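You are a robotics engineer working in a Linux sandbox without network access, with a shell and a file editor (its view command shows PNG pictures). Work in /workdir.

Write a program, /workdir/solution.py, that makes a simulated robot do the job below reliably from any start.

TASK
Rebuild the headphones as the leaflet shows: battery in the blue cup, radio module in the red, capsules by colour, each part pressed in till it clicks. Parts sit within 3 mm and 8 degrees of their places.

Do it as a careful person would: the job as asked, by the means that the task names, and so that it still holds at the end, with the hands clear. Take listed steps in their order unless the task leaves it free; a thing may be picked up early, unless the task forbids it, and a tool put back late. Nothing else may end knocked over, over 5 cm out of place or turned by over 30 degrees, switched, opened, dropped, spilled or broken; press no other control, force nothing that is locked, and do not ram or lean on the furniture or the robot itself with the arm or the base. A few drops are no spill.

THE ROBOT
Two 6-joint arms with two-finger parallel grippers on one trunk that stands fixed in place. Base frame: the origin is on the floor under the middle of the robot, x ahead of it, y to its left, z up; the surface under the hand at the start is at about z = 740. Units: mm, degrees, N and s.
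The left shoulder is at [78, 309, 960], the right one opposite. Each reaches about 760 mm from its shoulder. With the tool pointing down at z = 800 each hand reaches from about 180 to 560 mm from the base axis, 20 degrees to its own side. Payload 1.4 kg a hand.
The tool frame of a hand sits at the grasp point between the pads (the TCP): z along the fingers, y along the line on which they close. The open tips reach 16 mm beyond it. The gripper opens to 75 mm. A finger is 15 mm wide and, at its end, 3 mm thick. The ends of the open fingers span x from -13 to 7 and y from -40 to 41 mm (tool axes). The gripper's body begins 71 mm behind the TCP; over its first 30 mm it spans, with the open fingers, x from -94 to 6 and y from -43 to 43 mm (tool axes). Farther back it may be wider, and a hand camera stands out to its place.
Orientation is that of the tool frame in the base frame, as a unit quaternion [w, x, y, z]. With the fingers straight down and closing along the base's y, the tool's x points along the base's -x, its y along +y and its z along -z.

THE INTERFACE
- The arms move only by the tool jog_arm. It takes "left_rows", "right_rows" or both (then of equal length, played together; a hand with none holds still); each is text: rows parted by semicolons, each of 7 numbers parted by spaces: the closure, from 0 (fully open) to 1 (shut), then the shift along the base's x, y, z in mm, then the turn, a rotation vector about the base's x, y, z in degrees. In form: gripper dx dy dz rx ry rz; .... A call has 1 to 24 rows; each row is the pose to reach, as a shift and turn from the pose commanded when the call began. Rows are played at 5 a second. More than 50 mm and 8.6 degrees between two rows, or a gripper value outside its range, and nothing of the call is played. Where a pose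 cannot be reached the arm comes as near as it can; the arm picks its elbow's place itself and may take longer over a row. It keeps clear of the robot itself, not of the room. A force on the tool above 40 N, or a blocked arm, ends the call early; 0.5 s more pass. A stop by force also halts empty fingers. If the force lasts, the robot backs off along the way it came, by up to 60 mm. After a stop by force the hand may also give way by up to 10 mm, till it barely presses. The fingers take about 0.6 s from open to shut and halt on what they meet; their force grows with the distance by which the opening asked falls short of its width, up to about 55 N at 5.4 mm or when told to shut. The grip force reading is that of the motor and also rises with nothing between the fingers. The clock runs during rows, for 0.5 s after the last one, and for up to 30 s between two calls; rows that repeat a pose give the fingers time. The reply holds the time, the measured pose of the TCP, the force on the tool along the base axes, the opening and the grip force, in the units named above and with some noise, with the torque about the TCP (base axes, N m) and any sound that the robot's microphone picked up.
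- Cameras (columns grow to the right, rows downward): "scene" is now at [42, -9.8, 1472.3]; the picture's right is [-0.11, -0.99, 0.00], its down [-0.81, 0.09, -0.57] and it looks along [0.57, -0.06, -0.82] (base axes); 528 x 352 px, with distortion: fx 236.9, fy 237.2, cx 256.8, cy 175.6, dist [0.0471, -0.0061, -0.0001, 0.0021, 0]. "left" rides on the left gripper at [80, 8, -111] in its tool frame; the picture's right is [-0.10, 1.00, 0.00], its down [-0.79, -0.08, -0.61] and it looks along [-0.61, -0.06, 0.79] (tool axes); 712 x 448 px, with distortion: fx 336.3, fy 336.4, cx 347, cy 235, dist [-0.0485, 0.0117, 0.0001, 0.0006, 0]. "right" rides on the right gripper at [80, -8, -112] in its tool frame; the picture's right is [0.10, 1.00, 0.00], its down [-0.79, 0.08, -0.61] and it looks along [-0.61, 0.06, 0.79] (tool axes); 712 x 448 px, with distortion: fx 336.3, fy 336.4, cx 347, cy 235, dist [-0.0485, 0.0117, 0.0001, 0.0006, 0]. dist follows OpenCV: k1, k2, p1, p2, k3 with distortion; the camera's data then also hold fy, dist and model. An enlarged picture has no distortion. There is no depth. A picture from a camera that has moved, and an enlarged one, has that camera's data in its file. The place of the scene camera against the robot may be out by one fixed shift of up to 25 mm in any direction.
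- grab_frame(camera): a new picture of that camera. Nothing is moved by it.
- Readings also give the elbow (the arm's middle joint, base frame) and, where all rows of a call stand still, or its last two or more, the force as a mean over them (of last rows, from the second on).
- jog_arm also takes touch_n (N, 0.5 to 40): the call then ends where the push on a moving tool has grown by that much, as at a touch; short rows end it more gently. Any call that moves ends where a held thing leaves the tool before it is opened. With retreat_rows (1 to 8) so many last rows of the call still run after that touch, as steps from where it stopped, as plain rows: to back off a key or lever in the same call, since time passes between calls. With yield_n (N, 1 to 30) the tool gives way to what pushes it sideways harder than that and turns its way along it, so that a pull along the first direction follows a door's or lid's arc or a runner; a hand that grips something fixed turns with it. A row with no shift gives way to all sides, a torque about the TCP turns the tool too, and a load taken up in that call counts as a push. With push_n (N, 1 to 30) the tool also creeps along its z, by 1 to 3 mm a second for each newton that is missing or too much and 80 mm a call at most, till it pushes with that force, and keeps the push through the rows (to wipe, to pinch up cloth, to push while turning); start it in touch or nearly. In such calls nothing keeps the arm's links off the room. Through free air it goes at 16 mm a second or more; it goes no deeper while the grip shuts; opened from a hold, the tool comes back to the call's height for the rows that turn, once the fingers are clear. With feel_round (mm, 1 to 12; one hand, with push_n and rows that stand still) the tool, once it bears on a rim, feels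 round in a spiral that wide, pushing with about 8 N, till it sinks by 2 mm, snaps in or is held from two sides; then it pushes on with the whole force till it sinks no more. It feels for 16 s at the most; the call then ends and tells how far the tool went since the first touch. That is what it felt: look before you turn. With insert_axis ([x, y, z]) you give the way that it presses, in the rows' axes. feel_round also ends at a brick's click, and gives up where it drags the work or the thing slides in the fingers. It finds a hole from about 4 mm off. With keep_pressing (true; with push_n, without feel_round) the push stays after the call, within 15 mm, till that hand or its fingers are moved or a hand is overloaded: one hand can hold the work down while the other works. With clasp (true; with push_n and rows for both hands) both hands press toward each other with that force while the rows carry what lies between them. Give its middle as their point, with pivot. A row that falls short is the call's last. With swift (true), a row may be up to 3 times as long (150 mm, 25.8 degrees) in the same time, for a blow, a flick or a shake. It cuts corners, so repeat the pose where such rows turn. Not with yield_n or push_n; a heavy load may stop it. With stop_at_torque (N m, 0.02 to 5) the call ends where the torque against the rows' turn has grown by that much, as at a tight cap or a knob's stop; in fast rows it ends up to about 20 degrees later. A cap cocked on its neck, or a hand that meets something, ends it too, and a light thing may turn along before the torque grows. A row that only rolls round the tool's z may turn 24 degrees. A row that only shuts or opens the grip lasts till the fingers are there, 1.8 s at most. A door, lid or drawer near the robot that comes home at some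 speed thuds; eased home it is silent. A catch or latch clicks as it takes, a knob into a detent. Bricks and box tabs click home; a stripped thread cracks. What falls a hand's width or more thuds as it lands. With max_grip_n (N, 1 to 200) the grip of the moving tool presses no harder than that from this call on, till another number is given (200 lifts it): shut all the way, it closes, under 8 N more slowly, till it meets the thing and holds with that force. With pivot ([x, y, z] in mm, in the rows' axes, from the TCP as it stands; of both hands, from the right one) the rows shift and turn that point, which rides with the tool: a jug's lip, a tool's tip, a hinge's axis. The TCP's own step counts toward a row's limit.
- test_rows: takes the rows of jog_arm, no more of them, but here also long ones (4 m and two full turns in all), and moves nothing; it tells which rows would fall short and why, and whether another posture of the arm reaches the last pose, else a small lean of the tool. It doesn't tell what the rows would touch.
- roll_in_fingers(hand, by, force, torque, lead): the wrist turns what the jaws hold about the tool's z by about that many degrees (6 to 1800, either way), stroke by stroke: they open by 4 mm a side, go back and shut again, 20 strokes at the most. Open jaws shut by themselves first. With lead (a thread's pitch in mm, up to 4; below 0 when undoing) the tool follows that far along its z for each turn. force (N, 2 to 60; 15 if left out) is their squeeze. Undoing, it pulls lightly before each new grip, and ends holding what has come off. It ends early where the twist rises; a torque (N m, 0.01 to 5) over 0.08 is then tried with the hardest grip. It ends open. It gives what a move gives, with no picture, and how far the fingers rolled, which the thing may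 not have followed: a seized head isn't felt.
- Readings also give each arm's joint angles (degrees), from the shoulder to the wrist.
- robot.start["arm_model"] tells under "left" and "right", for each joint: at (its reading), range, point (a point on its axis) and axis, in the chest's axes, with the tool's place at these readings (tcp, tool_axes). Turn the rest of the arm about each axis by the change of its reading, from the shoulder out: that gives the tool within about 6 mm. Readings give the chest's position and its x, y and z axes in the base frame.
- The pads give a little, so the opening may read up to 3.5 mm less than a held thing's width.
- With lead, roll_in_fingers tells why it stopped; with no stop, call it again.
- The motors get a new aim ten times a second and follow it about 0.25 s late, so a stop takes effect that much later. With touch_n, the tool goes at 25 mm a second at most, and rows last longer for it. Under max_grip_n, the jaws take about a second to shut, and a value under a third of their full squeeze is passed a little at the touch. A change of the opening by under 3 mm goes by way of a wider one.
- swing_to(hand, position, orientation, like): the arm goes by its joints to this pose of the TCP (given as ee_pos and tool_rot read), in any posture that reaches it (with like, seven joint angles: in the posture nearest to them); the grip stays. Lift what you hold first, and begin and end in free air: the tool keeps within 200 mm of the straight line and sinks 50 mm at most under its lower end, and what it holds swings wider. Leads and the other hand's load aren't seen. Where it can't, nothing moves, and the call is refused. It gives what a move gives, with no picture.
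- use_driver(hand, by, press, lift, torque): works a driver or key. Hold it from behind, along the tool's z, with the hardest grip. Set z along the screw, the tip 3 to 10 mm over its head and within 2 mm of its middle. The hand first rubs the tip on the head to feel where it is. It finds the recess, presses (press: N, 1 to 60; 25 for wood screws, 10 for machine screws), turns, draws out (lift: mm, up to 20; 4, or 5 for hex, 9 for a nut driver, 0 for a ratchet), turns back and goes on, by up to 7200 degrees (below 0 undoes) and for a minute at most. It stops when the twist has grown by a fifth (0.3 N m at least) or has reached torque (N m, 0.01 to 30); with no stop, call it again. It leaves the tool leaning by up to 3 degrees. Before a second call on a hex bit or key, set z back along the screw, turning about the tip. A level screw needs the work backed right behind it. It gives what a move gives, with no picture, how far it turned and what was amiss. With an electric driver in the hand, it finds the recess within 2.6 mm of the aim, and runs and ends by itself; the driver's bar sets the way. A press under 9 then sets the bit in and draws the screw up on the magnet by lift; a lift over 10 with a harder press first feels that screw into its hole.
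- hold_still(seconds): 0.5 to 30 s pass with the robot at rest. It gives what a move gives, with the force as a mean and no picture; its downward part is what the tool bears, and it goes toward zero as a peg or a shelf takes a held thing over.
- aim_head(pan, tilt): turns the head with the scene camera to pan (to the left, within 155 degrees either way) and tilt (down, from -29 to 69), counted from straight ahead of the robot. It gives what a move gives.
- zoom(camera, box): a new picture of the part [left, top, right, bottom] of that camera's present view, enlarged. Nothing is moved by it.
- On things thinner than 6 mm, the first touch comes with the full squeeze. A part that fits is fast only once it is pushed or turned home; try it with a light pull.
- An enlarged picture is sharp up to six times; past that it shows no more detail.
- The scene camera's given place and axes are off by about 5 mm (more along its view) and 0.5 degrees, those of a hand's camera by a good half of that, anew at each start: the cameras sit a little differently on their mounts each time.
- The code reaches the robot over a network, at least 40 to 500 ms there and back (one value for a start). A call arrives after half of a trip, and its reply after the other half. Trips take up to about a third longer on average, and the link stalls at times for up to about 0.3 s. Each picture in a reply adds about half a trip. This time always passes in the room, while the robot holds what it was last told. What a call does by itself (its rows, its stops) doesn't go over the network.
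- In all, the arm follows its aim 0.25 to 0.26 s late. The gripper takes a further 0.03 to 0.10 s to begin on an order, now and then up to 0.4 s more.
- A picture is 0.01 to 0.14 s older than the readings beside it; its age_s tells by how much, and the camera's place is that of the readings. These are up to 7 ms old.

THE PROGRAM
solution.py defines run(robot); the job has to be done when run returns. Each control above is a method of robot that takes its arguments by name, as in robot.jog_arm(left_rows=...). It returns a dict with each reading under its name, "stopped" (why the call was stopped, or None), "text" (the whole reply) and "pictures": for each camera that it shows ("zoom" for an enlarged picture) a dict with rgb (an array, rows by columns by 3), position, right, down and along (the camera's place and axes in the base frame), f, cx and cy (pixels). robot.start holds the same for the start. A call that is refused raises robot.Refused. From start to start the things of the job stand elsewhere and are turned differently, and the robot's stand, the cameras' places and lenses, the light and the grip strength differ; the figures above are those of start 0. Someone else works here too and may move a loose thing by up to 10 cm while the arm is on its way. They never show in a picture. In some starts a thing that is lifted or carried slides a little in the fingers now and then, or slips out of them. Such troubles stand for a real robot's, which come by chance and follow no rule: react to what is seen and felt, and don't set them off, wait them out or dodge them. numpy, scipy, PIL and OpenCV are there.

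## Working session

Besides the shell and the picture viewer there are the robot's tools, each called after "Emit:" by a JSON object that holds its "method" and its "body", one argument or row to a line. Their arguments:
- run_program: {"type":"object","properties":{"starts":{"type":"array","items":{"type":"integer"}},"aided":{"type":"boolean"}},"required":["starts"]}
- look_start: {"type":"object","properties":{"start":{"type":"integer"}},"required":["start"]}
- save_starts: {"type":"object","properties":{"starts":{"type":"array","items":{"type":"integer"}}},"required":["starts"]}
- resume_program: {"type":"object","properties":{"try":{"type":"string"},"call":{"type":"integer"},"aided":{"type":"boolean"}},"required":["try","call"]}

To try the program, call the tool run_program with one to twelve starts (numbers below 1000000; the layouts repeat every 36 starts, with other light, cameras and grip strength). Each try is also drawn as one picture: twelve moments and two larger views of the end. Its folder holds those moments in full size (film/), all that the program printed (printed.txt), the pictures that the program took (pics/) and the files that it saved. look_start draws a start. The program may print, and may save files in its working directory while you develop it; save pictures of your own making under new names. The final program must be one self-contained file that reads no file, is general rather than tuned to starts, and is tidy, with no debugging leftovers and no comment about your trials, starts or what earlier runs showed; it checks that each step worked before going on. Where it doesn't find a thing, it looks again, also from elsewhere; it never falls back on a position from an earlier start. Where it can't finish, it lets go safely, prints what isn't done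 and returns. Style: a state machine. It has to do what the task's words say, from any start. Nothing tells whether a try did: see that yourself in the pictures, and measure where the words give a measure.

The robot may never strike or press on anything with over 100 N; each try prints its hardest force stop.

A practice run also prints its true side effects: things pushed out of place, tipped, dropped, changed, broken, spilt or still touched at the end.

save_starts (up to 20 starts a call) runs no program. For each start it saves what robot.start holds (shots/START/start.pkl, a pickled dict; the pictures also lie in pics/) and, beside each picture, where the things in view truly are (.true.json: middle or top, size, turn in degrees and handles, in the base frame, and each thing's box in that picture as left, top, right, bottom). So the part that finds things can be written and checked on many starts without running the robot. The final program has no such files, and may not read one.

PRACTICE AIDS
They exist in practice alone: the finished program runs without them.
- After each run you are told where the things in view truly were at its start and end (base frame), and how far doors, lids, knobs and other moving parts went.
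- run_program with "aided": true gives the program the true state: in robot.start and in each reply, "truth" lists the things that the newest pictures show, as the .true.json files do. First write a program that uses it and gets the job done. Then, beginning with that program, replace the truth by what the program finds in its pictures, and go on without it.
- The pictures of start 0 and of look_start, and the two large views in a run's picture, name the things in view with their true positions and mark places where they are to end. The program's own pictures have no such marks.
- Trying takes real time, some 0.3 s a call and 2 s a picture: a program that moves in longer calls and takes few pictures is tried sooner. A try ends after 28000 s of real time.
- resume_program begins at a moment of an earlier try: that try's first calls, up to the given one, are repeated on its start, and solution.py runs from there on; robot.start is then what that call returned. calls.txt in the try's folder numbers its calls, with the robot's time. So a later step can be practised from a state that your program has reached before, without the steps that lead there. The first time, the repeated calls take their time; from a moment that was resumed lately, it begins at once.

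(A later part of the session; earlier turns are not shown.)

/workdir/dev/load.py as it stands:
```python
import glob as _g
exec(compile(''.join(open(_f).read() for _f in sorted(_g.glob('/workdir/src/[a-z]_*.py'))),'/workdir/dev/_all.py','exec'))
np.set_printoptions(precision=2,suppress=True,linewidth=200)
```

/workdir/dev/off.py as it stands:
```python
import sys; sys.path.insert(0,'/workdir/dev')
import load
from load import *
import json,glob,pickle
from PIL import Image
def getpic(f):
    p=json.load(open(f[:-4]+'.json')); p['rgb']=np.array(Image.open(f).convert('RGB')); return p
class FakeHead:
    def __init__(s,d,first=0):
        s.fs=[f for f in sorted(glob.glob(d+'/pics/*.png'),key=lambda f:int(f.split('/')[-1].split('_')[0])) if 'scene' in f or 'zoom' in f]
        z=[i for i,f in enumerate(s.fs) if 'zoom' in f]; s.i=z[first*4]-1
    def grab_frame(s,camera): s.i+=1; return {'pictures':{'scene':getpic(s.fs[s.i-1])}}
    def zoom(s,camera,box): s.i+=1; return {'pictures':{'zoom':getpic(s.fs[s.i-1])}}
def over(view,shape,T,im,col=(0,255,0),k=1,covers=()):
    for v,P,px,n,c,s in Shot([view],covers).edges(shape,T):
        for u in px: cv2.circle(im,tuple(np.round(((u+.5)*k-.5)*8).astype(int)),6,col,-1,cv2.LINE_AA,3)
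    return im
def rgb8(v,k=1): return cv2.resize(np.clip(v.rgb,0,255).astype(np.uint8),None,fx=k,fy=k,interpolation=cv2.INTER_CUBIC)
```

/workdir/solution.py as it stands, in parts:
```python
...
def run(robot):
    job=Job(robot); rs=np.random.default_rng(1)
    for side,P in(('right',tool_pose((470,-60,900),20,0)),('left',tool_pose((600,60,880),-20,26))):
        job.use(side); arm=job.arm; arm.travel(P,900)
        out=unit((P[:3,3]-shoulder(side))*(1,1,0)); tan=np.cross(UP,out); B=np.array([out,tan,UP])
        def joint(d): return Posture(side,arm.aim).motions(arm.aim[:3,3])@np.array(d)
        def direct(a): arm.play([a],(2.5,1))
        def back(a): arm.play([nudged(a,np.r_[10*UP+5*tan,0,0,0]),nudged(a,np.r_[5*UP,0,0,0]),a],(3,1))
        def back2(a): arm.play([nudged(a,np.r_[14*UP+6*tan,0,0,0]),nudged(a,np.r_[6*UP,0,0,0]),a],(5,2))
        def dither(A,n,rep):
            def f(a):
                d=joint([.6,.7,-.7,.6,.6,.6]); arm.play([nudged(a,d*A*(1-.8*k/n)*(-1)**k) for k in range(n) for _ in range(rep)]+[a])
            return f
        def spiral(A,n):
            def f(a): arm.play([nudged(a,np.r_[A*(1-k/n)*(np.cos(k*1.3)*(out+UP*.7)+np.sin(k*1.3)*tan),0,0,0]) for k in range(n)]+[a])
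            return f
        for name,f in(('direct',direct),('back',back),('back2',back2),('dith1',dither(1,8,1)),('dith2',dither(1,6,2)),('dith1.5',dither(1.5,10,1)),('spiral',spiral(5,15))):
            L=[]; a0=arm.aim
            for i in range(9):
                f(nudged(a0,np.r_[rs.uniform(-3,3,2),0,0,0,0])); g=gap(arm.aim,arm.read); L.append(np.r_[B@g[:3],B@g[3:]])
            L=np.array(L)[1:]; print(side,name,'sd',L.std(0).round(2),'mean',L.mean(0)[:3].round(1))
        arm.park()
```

Emit:
{"method": "run_program", "body": {
  "starts": [0,5],
  "aided": true
}}

```text
start 0: the program ran to its end; ended at 316 s after 134 calls; force stops 0; side effects: none; picture: runs/018_start0/film.png
truly, at the start (base frame, mm): bare headphone frame middle [492.0, -20.0, 753.0], turned -84.0 degrees; headphone battery middle [446.0, 140.0, 746.0], turned 76.0 degrees; radio module middle [340.0, -41.0, 746.0], turned 5.0 degrees; baffle ring middle [427.0, 242.0, 748.0], turned 85.0 degrees; blue speaker capsule middle [324.0, 166.0, 748.0], turned 100.0 degrees; ear pad middle [588.0, 228.0, 753.0], turned -101.0 degrees; baffle ring middle [302.0, -152.0, 748.0], turned 174.0 degrees; red speaker capsule middle [304.0, -260.0, 748.0], turned -129.0 degrees; ear pad middle [564.0, -249.0, 753.0], turned -158.0 degrees; headband cushion middle [289.0, 63.0, 753.0], turned 115.0 degrees; wheelhouse roof middle [445.0, -422.0, 751.0], turned -70.0 degrees; blue tape gun middle [464.0, 399.0, 769.0], turned 10.0 degrees; brown carton right bottom flap middle [360.0, 610.0, 744.0], turned to -0.0 degrees (shut 90.0, open 0.0); brown carton back bottom flap middle [356.0, 640.0, 751.0], turned to 0.0 degrees (shut 90.0, open 0.0); wheelhouse middle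 [430.0, -495.0, 755.0], turned -105.0 degrees; brown carton right wall middle [440.0, 610.0, 744.0], turned to 2.0 degrees (shut 90.0, open 0.0)
truly, at the end (base frame, mm): bare headphone frame middle [492.0, -20.0, 753.0], turned -84.0 degrees; headphone battery middle [446.0, 140.0, 746.0], turned 76.0 degrees; radio module middle [340.0, -41.0, 746.0], turned 5.0 degrees; baffle ring middle [427.0, 242.0, 748.0], turned 85.0 degrees; blue speaker capsule middle [324.0, 166.0, 748.0], turned 100.0 degrees; ear pad middle [588.0, 228.0, 753.0], turned -101.0 degrees; baffle ring middle [302.0, -152.0, 748.0], turned 174.0 degrees; red speaker capsule middle [304.0, -260.0, 748.0], turned -129.0 degrees; ear pad middle [564.0, -249.0, 753.0], turned -158.0 degrees; headband cushion middle [289.0, 63.0, 753.0], turned 115.0 degrees; brown carton right bottom flap middle [360.0, 610.0, 744.0], turned to -0.0 degrees (shut 90.0, open 0.0); brown carton back bottom flap middle [356.0, 640.0, 751.0], turned to 0.0 degrees (shut 90.0, open 0.0); brown carton right wall middle [440.0, 610.0, 744.0], turned to 2.0 degrees (shut 90.0, open 0.0); brown carton back wall middle [440.0, 640.0, 751.0], turned to 178.0 degrees (shut 90.0, open 0.0); blue tape gun middle [464.0, 399.0, 769.0], turned 10.0 degrees; brown carton front bottom flap middle [356.0, 780.0, 742.0], turned to 0.0 degrees (shut 90.0, open 0.0)
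truly, parts that move: brown carton right bottom flap turns from 90 (shut) to 0 (open) degrees: -0 at the start, -0 to -0 on the way, -0 at the end; brown carton back bottom flap turns from 90 (shut) to 0 (open) degrees: 0 at the start, 0 to 0 on the way, 0 at the end; brown carton right wall turns from 90 (shut) to 0 (open) degrees: 2 at the start, 2 to 2 on the way, 2 at the end; brown carton back wall turns from 90 (shut) to 0 (open) degrees: 178 at the start, 178 to 178 on the way, 178 at the end; brown carton front bottom flap turns from 90 (shut) to 0 (open) degrees: 0 at the start, 0 to 0 on the way, 0 at the end; brown carton back top flap turns from 90 (shut) to 0 (open) degrees: 0 at the start, 0 to 0 on the way, 0 at the end
right direct sd [3.79 1.   1.75 0.05 0.98 0.1 ] mean [ 1.8  0.3 -2.1]
right back sd [7.12 3.99 6.65 0.06 1.24 0.14] mean [-10.4   9.4  17.5]
right back2 sd [3.99 3.79 8.79 0.12 0.63 0.15] mean [-24.7  26.5  52.3]
right dith1 sd [2.73 0.77 1.66 0.06 0.67 0.06] mean [-34.3  33.8  68.6]
right dith2 sd [1.52 0.39 1.25 0.11 0.47 0.1 ] mean [-36.2  34.3  68.9]
right dith1.5 sd [3.   0.79 1.68 0.13 0.74 0.14] mean [-38.1  34.1  70.2]
right spiral sd [1.62 0.38 1.53 0.06 0.45 0.06] mean [-40.   34.   69.1]
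left direct sd [3.63 0.97 6.44 0.04 1.16 0.05] mean [ -8.9  -0.7 -13.5]
left back sd [ 6.19  2.1  12.67  0.17  2.25  0.05] mean [-7.7  3.4 -4.5]
left back2 sd [1.92 0.74 6.11 0.07 0.69 0.06] mean [-7.7  5.1  2.1]
left dith1 sd [4.01 0.94 9.7  0.07 1.66 0.15] mean [-12.1   8.3   7.1]
left dith2 sd [ 7.43  0.51 15.74  0.1   2.89  0.1 ] mean [-15.3   7.8  -0.2]
left dith1.5 sd [0.86 1.09 1.54 0.05 0.23 0.1 ] mean [-10.5   8.   13.1]
left spiral sd [3.4  1.53 8.66 0.04 1.52 0.06] mean [-14.2  10.4   7.4]

start 5: the program ran to its end; ended at 312 s after 134 calls; force stops 26, the hardest at 40 N; side effects: none; picture: runs/018_start5/film.png
truly, at the start (base frame, mm): bare headphone frame middle [478.0, 28.0, 753.0], turned -83.0 degrees; headphone battery middle [234.0, 188.0, 746.0], turned -86.0 degrees; radio module middle [285.0, -23.0, 746.0], turned 115.0 degrees; baffle ring middle [403.0, 270.0, 748.0], turned -106.0 degrees; blue speaker capsule middle [293.0, 266.0, 748.0], turned 142.0 degrees; ear pad middle [535.0, 272.0, 753.0], turned -93.0 degrees; baffle ring middle [358.0, -190.0, 748.0], turned 118.0 degrees; red speaker capsule middle [251.0, -189.0, 748.0], turned 78.0 degrees; ear pad middle [482.0, -187.0, 753.0], turned -5.0 degrees; headband cushion middle [274.0, 61.0, 753.0], turned 178.0 degrees; wheelhouse roof middle [395.0, -322.0, 751.0], turned -70.0 degrees; wheelhouse middle [380.0, -395.0, 755.0], turned -105.0 degrees; deckhouse middle [525.0, -365.0, 755.0], turned -28.0 degrees
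truly, at the end (base frame, mm): bare headphone frame middle [478.0, 28.0, 753.0], turned -83.0 degrees; headphone battery middle [234.0, 188.0, 746.0], turned -86.0 degrees; radio module middle [285.0, -23.0, 746.0], turned 115.0 degrees; baffle ring middle [403.0, 270.0, 748.0], turned -106.0 degrees; blue speaker capsule middle [293.0, 266.0, 748.0], turned 142.0 degrees; ear pad middle [535.0, 272.0, 753.0], turned -93.0 degrees; baffle ring middle [358.0, -190.0, 748.0], turned 118.0 degrees; red speaker capsule middle [251.0, -189.0, 748.0], turned 78.0 degrees; ear pad middle [482.0, -187.0, 753.0], turned -5.0 degrees; headband cushion middle [274.0, 61.0, 753.0], turned 178.0 degrees; blue tape gun middle [414.0, 499.0, 769.0], turned 10.0 degrees; brown carton back bottom flap middle [306.0, 740.0, 751.0], turned to 0.0 degrees (shut 90.0, open 0.0); headphone leaflet middle [739.0, 50.0, 873.0], turned -100.0 degrees; brown carton back wall middle [390.0, 740.0, 751.0], turned to 178.0 degrees (shut 90.0, open 0.0); wheelhouse roof middle [395.0, -322.0, 751.0], turned -70.0 degrees; brown carton back top flap middle [474.0, 740.0, 751.0], turned to 0.0 degrees (shut 90.0, open 0.0)
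truly, parts that move: brown carton back bottom flap turns from 90 (shut) to 0 (open) degrees: 0 at the start, 0 to 0 on the way, 0 at the end; brown carton back wall turns from 90 (shut) to 0 (open) degrees: 178 at the start, 178 to 178 on the way, 178 at the end; brown carton back top flap turns from 90 (shut) to 0 (open) degrees: 0 at the start, 0 to 0 on the way, 0 at the end
right direct sd [5.18 0.81 1.58 0.06 1.27 0.06] mean [-0.7  1.1 -4.5]
right back sd [4.77 2.15 2.75 0.05 1.06 0.07] mean [-11.6   6.    0.1]
right back2 sd [ 7.71  4.8  10.76  0.08  0.42  0.11] mean [-17.7  16.9  28.4]
right dith1 sd [1.89 0.68 0.73 0.11 0.66 0.1 ] mean [-30.   27.3  49.5]
right dith2 sd [2.63 0.61 1.02 0.15 0.72 0.09] mean [-32.4  27.   49.2]
right dith1.5 sd [3.66 0.81 0.9  0.1  0.83 0.11] mean [-36.4  26.9  49. ]
right spiral sd [6.59 0.9  2.38 0.05 1.52 0.07] mean [-28.1  28.6  52.8]
left direct sd [10.79  0.63 18.5   0.03  3.6   0.09] mean [ -5.7   0.4 -10.1]
left back sd [0. 0. 0. 0. 0. 0.] mean [0. 0. 0.]
left back2 sd [0. 0. 0. 0. 0. 0.] mean [0. 0. 0.]
left dith1 sd [1.59 0.36 5.71 0.07 0.73 0.09] mean [ 1.9 -0.1  6.1]
left dith2 sd [1.29 0.92 2.95 0.11 0.43 0.22] mean [2.1 0.6 4.9]
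left dith1.5 sd [1.17 2.73 3.06 0.25 0.5  0.15] mean [ 2.4 -1.2  7.7]
left spiral sd [4.27 1.81 3.44 0.06 0.84 0.06] mean [-8.  -5.6  2.6]
```

```bash
cd /workdir; sed -i 's/tool_pose((470,-60,900),20,0)/tool_pose((440,-100,815),20,0)/; s/tool_pose((600,60,880),-20,26)/tool_pose((560,90,815),-20,26)/' solution.py
```

```text
(no output)
```

Emit:
{"method": "run_program", "body": {
  "starts": [0,5],
  "aided": true
}}

```text
start 0: the program ran to its end; ended at 355 s after 133 calls; force stops 0; side effects: none; picture: runs/019_start0/film.png
truly, at the start (base frame, mm): bare headphone frame middle [492.0, -20.0, 753.0], turned -84.0 degrees; headphone battery middle [446.0, 140.0, 746.0], turned 76.0 degrees; radio module middle [340.0, -41.0, 746.0], turned 5.0 degrees; baffle ring middle [427.0, 242.0, 748.0], turned 85.0 degrees; blue speaker capsule middle [324.0, 166.0, 748.0], turned 100.0 degrees; ear pad middle [588.0, 228.0, 753.0], turned -101.0 degrees; baffle ring middle [302.0, -152.0, 748.0], turned 174.0 degrees; red speaker capsule middle [304.0, -260.0, 748.0], turned -129.0 degrees; ear pad middle [564.0, -249.0, 753.0], turned -158.0 degrees; headband cushion middle [289.0, 63.0, 753.0], turned 115.0 degrees; wheelhouse roof middle [445.0, -422.0, 751.0], turned -70.0 degrees; blue tape gun middle [464.0, 399.0, 769.0], turned 10.0 degrees; brown carton right bottom flap middle [360.0, 610.0, 744.0], turned to -0.0 degrees (shut 90.0, open 0.0); brown carton back bottom flap middle [356.0, 640.0, 751.0], turned to 0.0 degrees (shut 90.0, open 0.0); wheelhouse middle [430.0, -495.0, 755.0], turned -105.0 degrees; brown carton right wall middle [440.0, 610.0, 744.0], turned to 2.0 degrees (shut 90.0, open 0.0)
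truly, at the end (base frame, mm): bare headphone frame middle [492.0, -20.0, 753.0], turned -84.0 degrees; headphone battery middle [446.0, 140.0, 746.0], turned 76.0 degrees; radio module middle [340.0, -41.0, 746.0], turned 5.0 degrees; baffle ring middle [427.0, 242.0, 748.0], turned 85.0 degrees; blue speaker capsule middle [324.0, 166.0, 748.0], turned 100.0 degrees; ear pad middle [588.0, 228.0, 753.0], turned -101.0 degrees; baffle ring middle [302.0, -152.0, 748.0], turned 174.0 degrees; red speaker capsule middle [304.0, -260.0, 748.0], turned -129.0 degrees; ear pad middle [564.0, -249.0, 753.0], turned -158.0 degrees; headband cushion middle [289.0, 63.0, 753.0], turned 115.0 degrees; brown carton right bottom flap middle [360.0, 610.0, 744.0], turned to -0.0 degrees (shut 90.0, open 0.0); brown carton back bottom flap middle [356.0, 640.0, 751.0], turned to 0.0 degrees (shut 90.0, open 0.0); wheelhouse middle [430.0, -495.0, 755.0], turned -105.0 degrees; wheelhouse roof middle [445.0, -422.0, 751.0], turned -70.0 degrees; brown carton right wall middle [440.0, 610.0, 744.0], turned to 2.0 degrees (shut 90.0, open 0.0); brown carton back wall middle [440.0, 640.0, 751.0], turned to 178.0 degrees (shut 90.0, open 0.0)
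truly, parts that move: brown carton right bottom flap turns from 90 (shut) to 0 (open) degrees: -0 at the start, -0 to -0 on the way, -0 at the end; brown carton back bottom flap turns from 90 (shut) to 0 (open) degrees: 0 at the start, 0 to 0 on the way, 0 at the end; brown carton right wall turns from 90 (shut) to 0 (open) degrees: 2 at the start, 2 to 2 on the way, 2 at the end; brown carton back wall turns from 90 (shut) to 0 (open) degrees: 178 at the start, 178 to 178 on the way, 178 at the end
right direct sd [1.36 0.8  1.85 0.04 0.36 0.08] mean [-0.6 -0.9 -6.8]
right back sd [0.71 0.42 1.42 0.04 0.18 0.  ] mean [ 0.3 -0.  -3.8]
right back2 sd [0.87 0.59 0.91 0.04 0.12 0.04] mean [ 0.6  0.3 -3.7]
right dith1 sd [0.41 0.43 0.49 0.1  0.11 0.07] mean [-0.9 -1.  -7.1]
right dith2 sd [0.41 0.55 0.84 0.07 0.11 0.12] mean [-1.1 -0.7 -7.6]
right dith1.5 sd [0.71 0.91 0.91 0.1  0.15 0.11] mean [-1.1 -0.8 -6.9]
right spiral sd [0.57 0.64 0.88 0.02 0.08 0.06] mean [-1.3 -0.9 -7.8]
left direct sd [1.08 1.13 2.59 0.04 0.31 0.05] mean [-1.7 -0.3 -5.2]
left back sd [0.58 0.45 2.07 0.08 0.2  0.06] mean [-1.3  0.7 -3.5]
left back2 sd [0.86 0.31 1.37 0.06 0.19 0.04] mean [-0.8  0.8 -2.4]
left dith1 sd [0.8  0.81 1.15 0.08 0.12 0.08] mean [-2.6 -0.6 -6.8]
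left dith2 sd [0.6  0.27 1.25 0.08 0.14 0.09] mean [-1.8 -0.3 -5.6]
left dith1.5 sd [0.99 0.91 1.65 0.09 0.16 0.11] mean [-2.7 -0.5 -6.4]
left spiral sd [0.71 0.27 1.43 0.04 0.16 0.05] mean [-2.2  0.  -6.7]

start 5: the program ran to its end; ended at 368 s after 133 calls; force stops 0; side effects: none; picture: runs/019_start5/film.png
truly, at the start (base frame, mm): bare headphone frame middle [478.0, 28.0, 753.0], turned -83.0 degrees; headphone battery middle [234.0, 188.0, 746.0], turned -86.0 degrees; radio module middle [285.0, -23.0, 746.0], turned 115.0 degrees; baffle ring middle [403.0, 270.0, 748.0], turned -106.0 degrees; blue speaker capsule middle [293.0, 266.0, 748.0], turned 142.0 degrees; ear pad middle [535.0, 272.0, 753.0], turned -93.0 degrees; baffle ring middle [358.0, -190.0, 748.0], turned 118.0 degrees; red speaker capsule middle [251.0, -189.0, 748.0], turned 78.0 degrees; ear pad middle [482.0, -187.0, 753.0], turned -5.0 degrees; headband cushion middle [274.0, 61.0, 753.0], turned 178.0 degrees; wheelhouse roof middle [395.0, -322.0, 751.0], turned -70.0 degrees; wheelhouse middle [380.0, -395.0, 755.0], turned -105.0 degrees; deckhouse middle [525.0, -365.0, 755.0], turned -28.0 degrees
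truly, at the end (base frame, mm): bare headphone frame middle [478.0, 28.0, 753.0], turned -83.0 degrees; headphone battery middle [234.0, 188.0, 746.0], turned -86.0 degrees; radio module middle [285.0, -23.0, 746.0], turned 115.0 degrees; baffle ring middle [403.0, 270.0, 748.0], turned -106.0 degrees; blue speaker capsule middle [293.0, 266.0, 748.0], turned 142.0 degrees; ear pad middle [535.0, 272.0, 753.0], turned -93.0 degrees; baffle ring middle [392.0, -153.0, 748.0], turned 122.0 degrees; red speaker capsule middle [251.0, -189.0, 748.0], turned 78.0 degrees; ear pad middle [482.0, -187.0, 753.0], turned -5.0 degrees; headband cushion middle [274.0, 61.0, 753.0], turned 178.0 degrees; wheelhouse middle [380.0, -395.0, 755.0], turned -105.0 degrees; blue tape gun middle [414.0, 499.0, 769.0], turned 10.0 degrees; model sea base middle [422.0, -620.0, 756.0], turned -90.0 degrees; wheelhouse roof middle [395.0, -322.0, 751.0], turned -70.0 degrees; brown carton back bottom flap middle [306.0, 740.0, 751.0], turned to 0.0 degrees (shut 90.0, open 0.0); brown carton back wall middle [390.0, 740.0, 751.0], turned to 178.0 degrees (shut 90.0, open 0.0)
truly, parts that move: brown carton back bottom flap turns from 90 (shut) to 0 (open) degrees: 0 at the start, 0 to 0 on the way, 0 at the end; brown carton back wall turns from 90 (shut) to 0 (open) degrees: 178 at the start, 178 to 178 on the way, 178 at the end
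right direct sd [0.81 0.89 1.2  0.04 0.3  0.09] mean [-1.3 -0.4 -4.6]
right back sd [0.65 0.4  1.   0.05 0.17 0.05] mean [-0.8  0.5 -1.9]
right back2 sd [0.59 0.47 1.05 0.05 0.16 0.09] mean [-1.1  0.8 -1.7]
right dith1 sd [0.64 0.69 0.91 0.04 0.14 0.1 ] mean [-1.7 -0.4 -4.8]
right dith2 sd [0.95 0.71 1.32 0.09 0.19 0.07] mean [-1.8 -0.7 -4.8]
right dith1.5 sd [0.5  0.61 0.9  0.11 0.09 0.1 ] mean [-2.2 -0.6 -5.1]
right spiral sd [0.4  0.21 0.37 0.02 0.08 0.07] mean [-2.2 -0.7 -5.4]
left direct sd [1.   1.13 2.51 0.04 0.37 0.09] mean [-1.6 -1.3 -5.6]
left back sd [0.64 0.6  1.7  0.06 0.21 0.06] mean [-0.4 -0.7 -2. ]
left back2 sd [0.5  0.36 1.41 0.07 0.16 0.07] mean [-0.6  0.4 -2.3]
left dith1 sd [0.44 0.59 1.13 0.11 0.16 0.12] mean [-1.3 -1.  -4.4]
left dith2 sd [0.48 0.9  0.78 0.11 0.15 0.11] mean [-2.1 -0.8 -6.3]
left dith1.5 sd [0.34 0.6  0.84 0.06 0.1  0.09] mean [-1.9 -0.7 -5.4]
left spiral sd [0.29 0.25 0.78 0.07 0.12 0.07] mean [-2.  -1.1 -6.6]
```

```bash
cd /workdir/dev; python3 k2.py 2>&1 | head -12 | cut -c1-420; grep -h -m1 "out of reach" -r ../runs/015_start2/log.txt ../runs/015_start4/log.txt | cut -c1-500; grep -m3 -B1 -A3 "reach" ../runs/015_start2/calls.txt | cut -c1-300; cat k1.py
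```

```text
8.452199187370079 70 -45 152 868 [  6. -13.  43.   3.   9.   3.   3.  -7.   4.   1.  -5.   9.   7.   3.   2.   4.  -0.  47.   1.  -7.   0.  -7.  11.   1.  -2.  -2.   2.   3.  -4.  -0.   3.  11.  50.  -3.  -7.  -3.   2.  -5.  10.
  -6.  -3.  -2.   4.] [ 5.  6.  8.  9.  9. 10. 11. 12.]
8.566514069332039 70 -45 156 868 [  6. -13.  43.  -1.   9.   3.  -1.  -7.  -0.  -3.  -5.   5.   3.  -1.  -2.   4.  -2.  47.  -3.  -7.  -4.  -7.   7.   1.  -6.  -6.   2.   0.  -5.  -4.   2.  11.  50.  -6. -11.  -5.   2.  -5.   6.
 -10.  -7.  -6.   4.] [1. 2. 4. 5. 5. 6. 7. 8.]
13.186844838945872 50 -74 156 872 [ 31. -17.  64.  -1.  15.  -1.   1. -11.  23.  -3.  20.   5.   3.  18.  15.   0.  -4.  63.  16. -11.  16. -11.   7.   7.  -6.  -6.  -2.  -1.  -8.  -4.  -1.  35.  74.  -7. -11.  -7.  27.  -9.   6.
 -10.  -7.  -6.   0.] [ 4.  5.  8.  9.  9. 10. 10. 11.]
87 [  60.97    0.32   11.95   -0.04   -0.44 -179.64]
108 [  61.07    2.51   18.24   -0.02    0.55 -179.98]
111 [  61.55    1.59   15.52   -0.03    0.43 -179.98]
114 [ 62.47   1.74  16.43  -0.07  -0.37 179.87]
133 [ 62.66   1.43  17.17   0.05   0.24 179.93]
0.7109375 [ 63.28   1.85   8.12  -0.09  -0.31 179.81]
from off import *
import re
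o=pickle.load(open('../runs/017_start3/probe.pkl','rb')); D=[]
for T,t in o:
    if 'every' in t: D.append((raised(T,-168),0))
    else:
        n=int(re.search(r'\(row (\d+)',t)[1]); why='body' if "robot's body" in t else 'arm' if 'other arm' in t else 'joint'
        sh=float(re.search(r'short by ([\d.]+)',t)[1])
        if why=='body' and n>2: D.append((raised(T,-8*(n-2)+sh),1))
        elif why=='joint': print('joint',n,Posture('left',raised(T,-8*max(n-2,0))).angles.round(),end='; ')
print(len(D),sum(d[1] for d in D))
P={'tip':(0,0,16),'body_far':(-94,0,-75),'body_near':(6,0,-75),'cam':(90,8,-110),'wrist':(-44,0,-166)}
for T,hit in sorted([d for d in D if d[1]],key=lambda d:Posture('left',d[0]).angles[5])[::2]:
    print(T[:3,3].round(),'yaw %4.0f pitch %2.0f'%(yaw_of(T@pose(turn=(0,180,0))),np.degrees(np.arccos(-T[2,2]))),*[apply(T,p).round() for p in list(P.values())[1:4:2]])
pickle.dump(D,open('deck.pkl','wb'))
```

```bash
cd /workdir; grep -B16 -A12 "heard: pop" runs/015_start7/log.txt | cut -c1-170; grep -A14 "STATE drag" runs/015_start7/log.txt | cut -c1-170 | head -12
```

```text
  #90 t142 l n1 [1.00 0.4 0.5 -2.0 0.0 0.0 0.0]  [432.9, 23.1, 790.4] F [-0.8, 0.8, 0.1] o 27.2  
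        rest [-0.6  1.9 -4.8  0.   0.   0. ] lag [ 1.4 -1.9  2. ]
  #91 t143 l n1 [1.00 -0.4 1.1 -2.0 0.0 0.0 0.0]  [432.9, 24.3, 788.8] F [1.3, -1.1, 0.5] o 27.2  
        rest [-0.1  1.3 -3.1  0.   0.1  0. ] lag [ 1.8 -1.9  2.4]
  #92 t143 l n1 [1.00 -0.0 0.8 -2.0 0.0 0.0 0.0]  [433.0, 23.9, 787.4] F [0.5, 0.2, 0.4] o 27.2  
        rest [-0.4  1.5 -1.8  0.   0.1 -0. ] lag [ 2.  -3.1  3. ]
  #93 t144 l n1 [1.00 -0.2 0.9 -2.0 0.0 0.0 0.0]  [432.8, 24.5, 785.5] F [2.1, -0.8, 1.7] o 27.2  
        rest [0.1 1.2 0.2 0.1 0.2 0. ] lag [ 2.  -3.4  3.1]
  #94 t145 l n1 [1.00 0.1 0.7 -2.0 0.0 0.0 0.0]  [433.0, 24.7, 785.2] F [-0.1, -0.7, 2.8] o 27.2  
        rest [0.2 1.3 0.5 0.2 0.3 0.1] lag [ 2.1 -3.9  4.8]
  #95 t146 l n1 [1.00 0.1 0.8 -2.0 0.0 0.0 0.0]  [433.2, 24.9, 784.5] F [2.3, -2.2, 2.2] o 27.2  
        rest [-0.   1.1  1.2  0.3  0.3  0.1] lag [ 2.2 -4.4  6.1]
  #96 t147 l n1 [1.00 0.0 0.0 -2.0 0.0 0.0 0.0]  [433.0, 24.7, 784.1] F [3.0, -1.7, 5.6] o 27.2  
        rest [-0.2  0.9  1.5  0.2  0.3 -0. ] lag [ 2.  -4.6  7.7]
  #97 t148 l n2 [1.00 0.0 0.0 -2.6 0.0 0.0 0.0]  [432.3, 24.1, 784.0] F [-4.7, 3.7, 4.2] o 27.1  ['heard: snap']
        rest [0.2 1.1 1.7 0.3 0.2 0.1] lag [ 1.3 -5.2 10.1]
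  #98 t149 l n2 [1.00 1.3 -5.2 10.1 -0.4 -0.4 -0.1]  [433.1, 22.7, 786.2] F [-2.5, 1.6, -1.2] o 27.1  ['heard: pop']
  #99 t150 l n3 [0.48 0.0 0.0 0.0 0.0 0.0 0.0]  [433.6, 22.2, 785.7] F [0.6, 0.1, -0.2] o 39.1  
  #100 t152 l n5 [0.48 1.4 -1.2 46.9 0.0 -0.1 -0.1]  [434.2, 23.0, 825.7] F [5.9, -2.9, -1.6] o 39.1  
STATE inspect real 196
  #101 grab_frame left
    confirm frame True share 0.93 n 286 chi 3 [ 1.2  0.4  0.2  0.2  0.2 -0.1] at [458.  -57.8 740. ] -84.7
    CLICKED True lash [array([ 0.19,  0.02,  0.  , -0.01,  0.  , -0.02]), array([ 0.14,  0.  ,  0.01, -0.  , -0.02, -0.  ])]
    TRUTH bare headphone frame [515.0, -50.0, 753.0] -85.0 0 [740.0, 766.0] [ 0. 56. 13.]
    TRUTH baffle ring [454.0, 7.0, 770.0] -141.0 0 [762.0, 778.0] [-62.1   0.2  30. ]
STATE plan real 198
STATE approach real 198 right baffle ring 27.5 pitch 0 red 
  #102 t158 l n24 [0.48 -129.9 478.3 109.3 1.8 1.2 8.5]  [306.4, 497.2, 938.9] F [6.0, 5.4, 2.7] o 39.1  
  #103 t160 l n7 [0.48 -55.9 26.0 3.7 0.2 0.2 1.2]  [250.2, 525.2, 942.9] F [1.9, 0.9, -0.6] o 39.1  
STATE drag real 495
  #269 t397 r n24 [1.00 -12.9 7.5 1.3 -1.3 -0.2 -53.2]  [432.3, -97.7, 806.5] F [0.8, 1.1, 0.1] o 20.3  
  #270 t401 r n19 [1.00 42.9 -10.5 -0.6 -1.1 -0.2 -44.0]  [474.7, -109.3, 805.5] F [-8.6, -2.6, -0.8] o 20.3  
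  #271 t402 r n1 [1.00 -1.1 -0.1 -2.7 -0.2 -0.0 1.2]  [475.1, -108.9, 805.3] F [-5.9, -1.1, 2.7] o 20.3  
  #272 t403 r n3 [0.57 0.0 0.0 0.0 0.0 0.0 0.0]  [473.8, -108.9, 803.6] F [0.8, 1.2, 1.4] o 32.3  
  #273 t405 r n5 [0.57 -0.9 -0.1 43.2 0.1 -0.0 0.3]  [471.7, -110.5, 839.3] F [0.4, -0.2, -1.9] o 32.3  
STATE hunt real 516
  #274 t410 r n24 [0.57 -221.5 -405.9 93.7 0.8 0.3 -5.5]  [252.3, -515.2, 936.6] F [2.4, -1.4, 0.8] o 32.3  
  #275 t412 r n4 [0.57 0.0 0.0 0.0 -0.0 0.0 -0.0]  [252.2, -515.0, 936.6] F [2.1, -1.4, 0.3] o 32.3  
  #276 grab_frame scene
    confirm frame True share 0.79 n 435 chi 2 [-1.9 -5.1  0.1  0.1 -0.   5.8] at [ 513.9 -133.3  740. ] -174.1
    confirm cushion True share 1.00 n 72 chi 1 [ 0.2  0.  -0.1 -0.   0.  -0. ] at [ 336.6 -106.6  740. ] 178.4
```

```bash
cd /workdir; ls runs/015_start7/ov | head -30 | tr '\n' ' '; cat dev/mont.py; ls runs/015_start7/pics | head -30 | tr '\n' ' '
```

```text
0012.jpg 0014.jpg 0016.jpg 0020.jpg 0022.jpg 0024.jpg 0026.jpg 0028.jpg 0032.jpg 0034.jpg 0036.jpg 0048.jpg 0050.jpg 0052.jpg 0056.jpg 0058.jpg 0060.jpg 0070.jpg 0074.jpg 0076.jpg 0080.jpg 0082.jpg 0084.jpg 0087.jpg 0101.jpg 0105.jpg 0107.jpg 0111.jpg 0113.jpg 0116.jpg import sys
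from PIL import Image, ImageDraw
def mont(files,cols=2,out='/workdir/a.png',scale=1.0):
    ims=[Image.open(f).convert('RGB') for f in files]
    w=int(max(i.width for i in ims)*scale); h=int(max(i.height for i in ims)*scale)
    W=Image.new('RGB',(w*cols,h*((len(ims)+cols-1)//cols)))
    for k,i in enumerate(ims):
        s=min(w/i.width,h/i.height)
        i=i.resize((int(i.width*s),int(i.height*s)),Image.LANCZOS); ImageDraw.Draw(i).text((3,3),files[k].split('/')[-1],fill=(255,255,0))
        W.paste(i,((k%cols)*w,(k//cols)*h))
    W.save(out)
if __name__=='__main__': mont(sys.argv[3:],int(sys.argv[1]),scale=float(sys.argv[2]))
000_left.json 000_left.png 000_right.json 000_right.png 000_scene.json 000_scene.png 007_scene.json 007_scene.png 008_zoom.json 008_zoom.png 009_zoom.json 009_zoom.png 010_zoom.json 010_zoom.png 011_zoom.json 011_zoom.png 015_left.json 015_left.png 018_left.json 018_left.png 021_left.json 021_left.png 027_right.json 027_right.png 029_right.json 029_right.png 032_right.json 032_right.png 034_right.json 034_right.png 
```

```bash
cd /workdir; python3 dev/mont.py 2 1.0 runs/015_start7/pics/015_left.png runs/015_start7/pics/029_right.png runs/015_start7/ov/0101.jpg $(ls runs/015_start7/ov/*.jpg | tail -1)
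```

```text
(no output)
```

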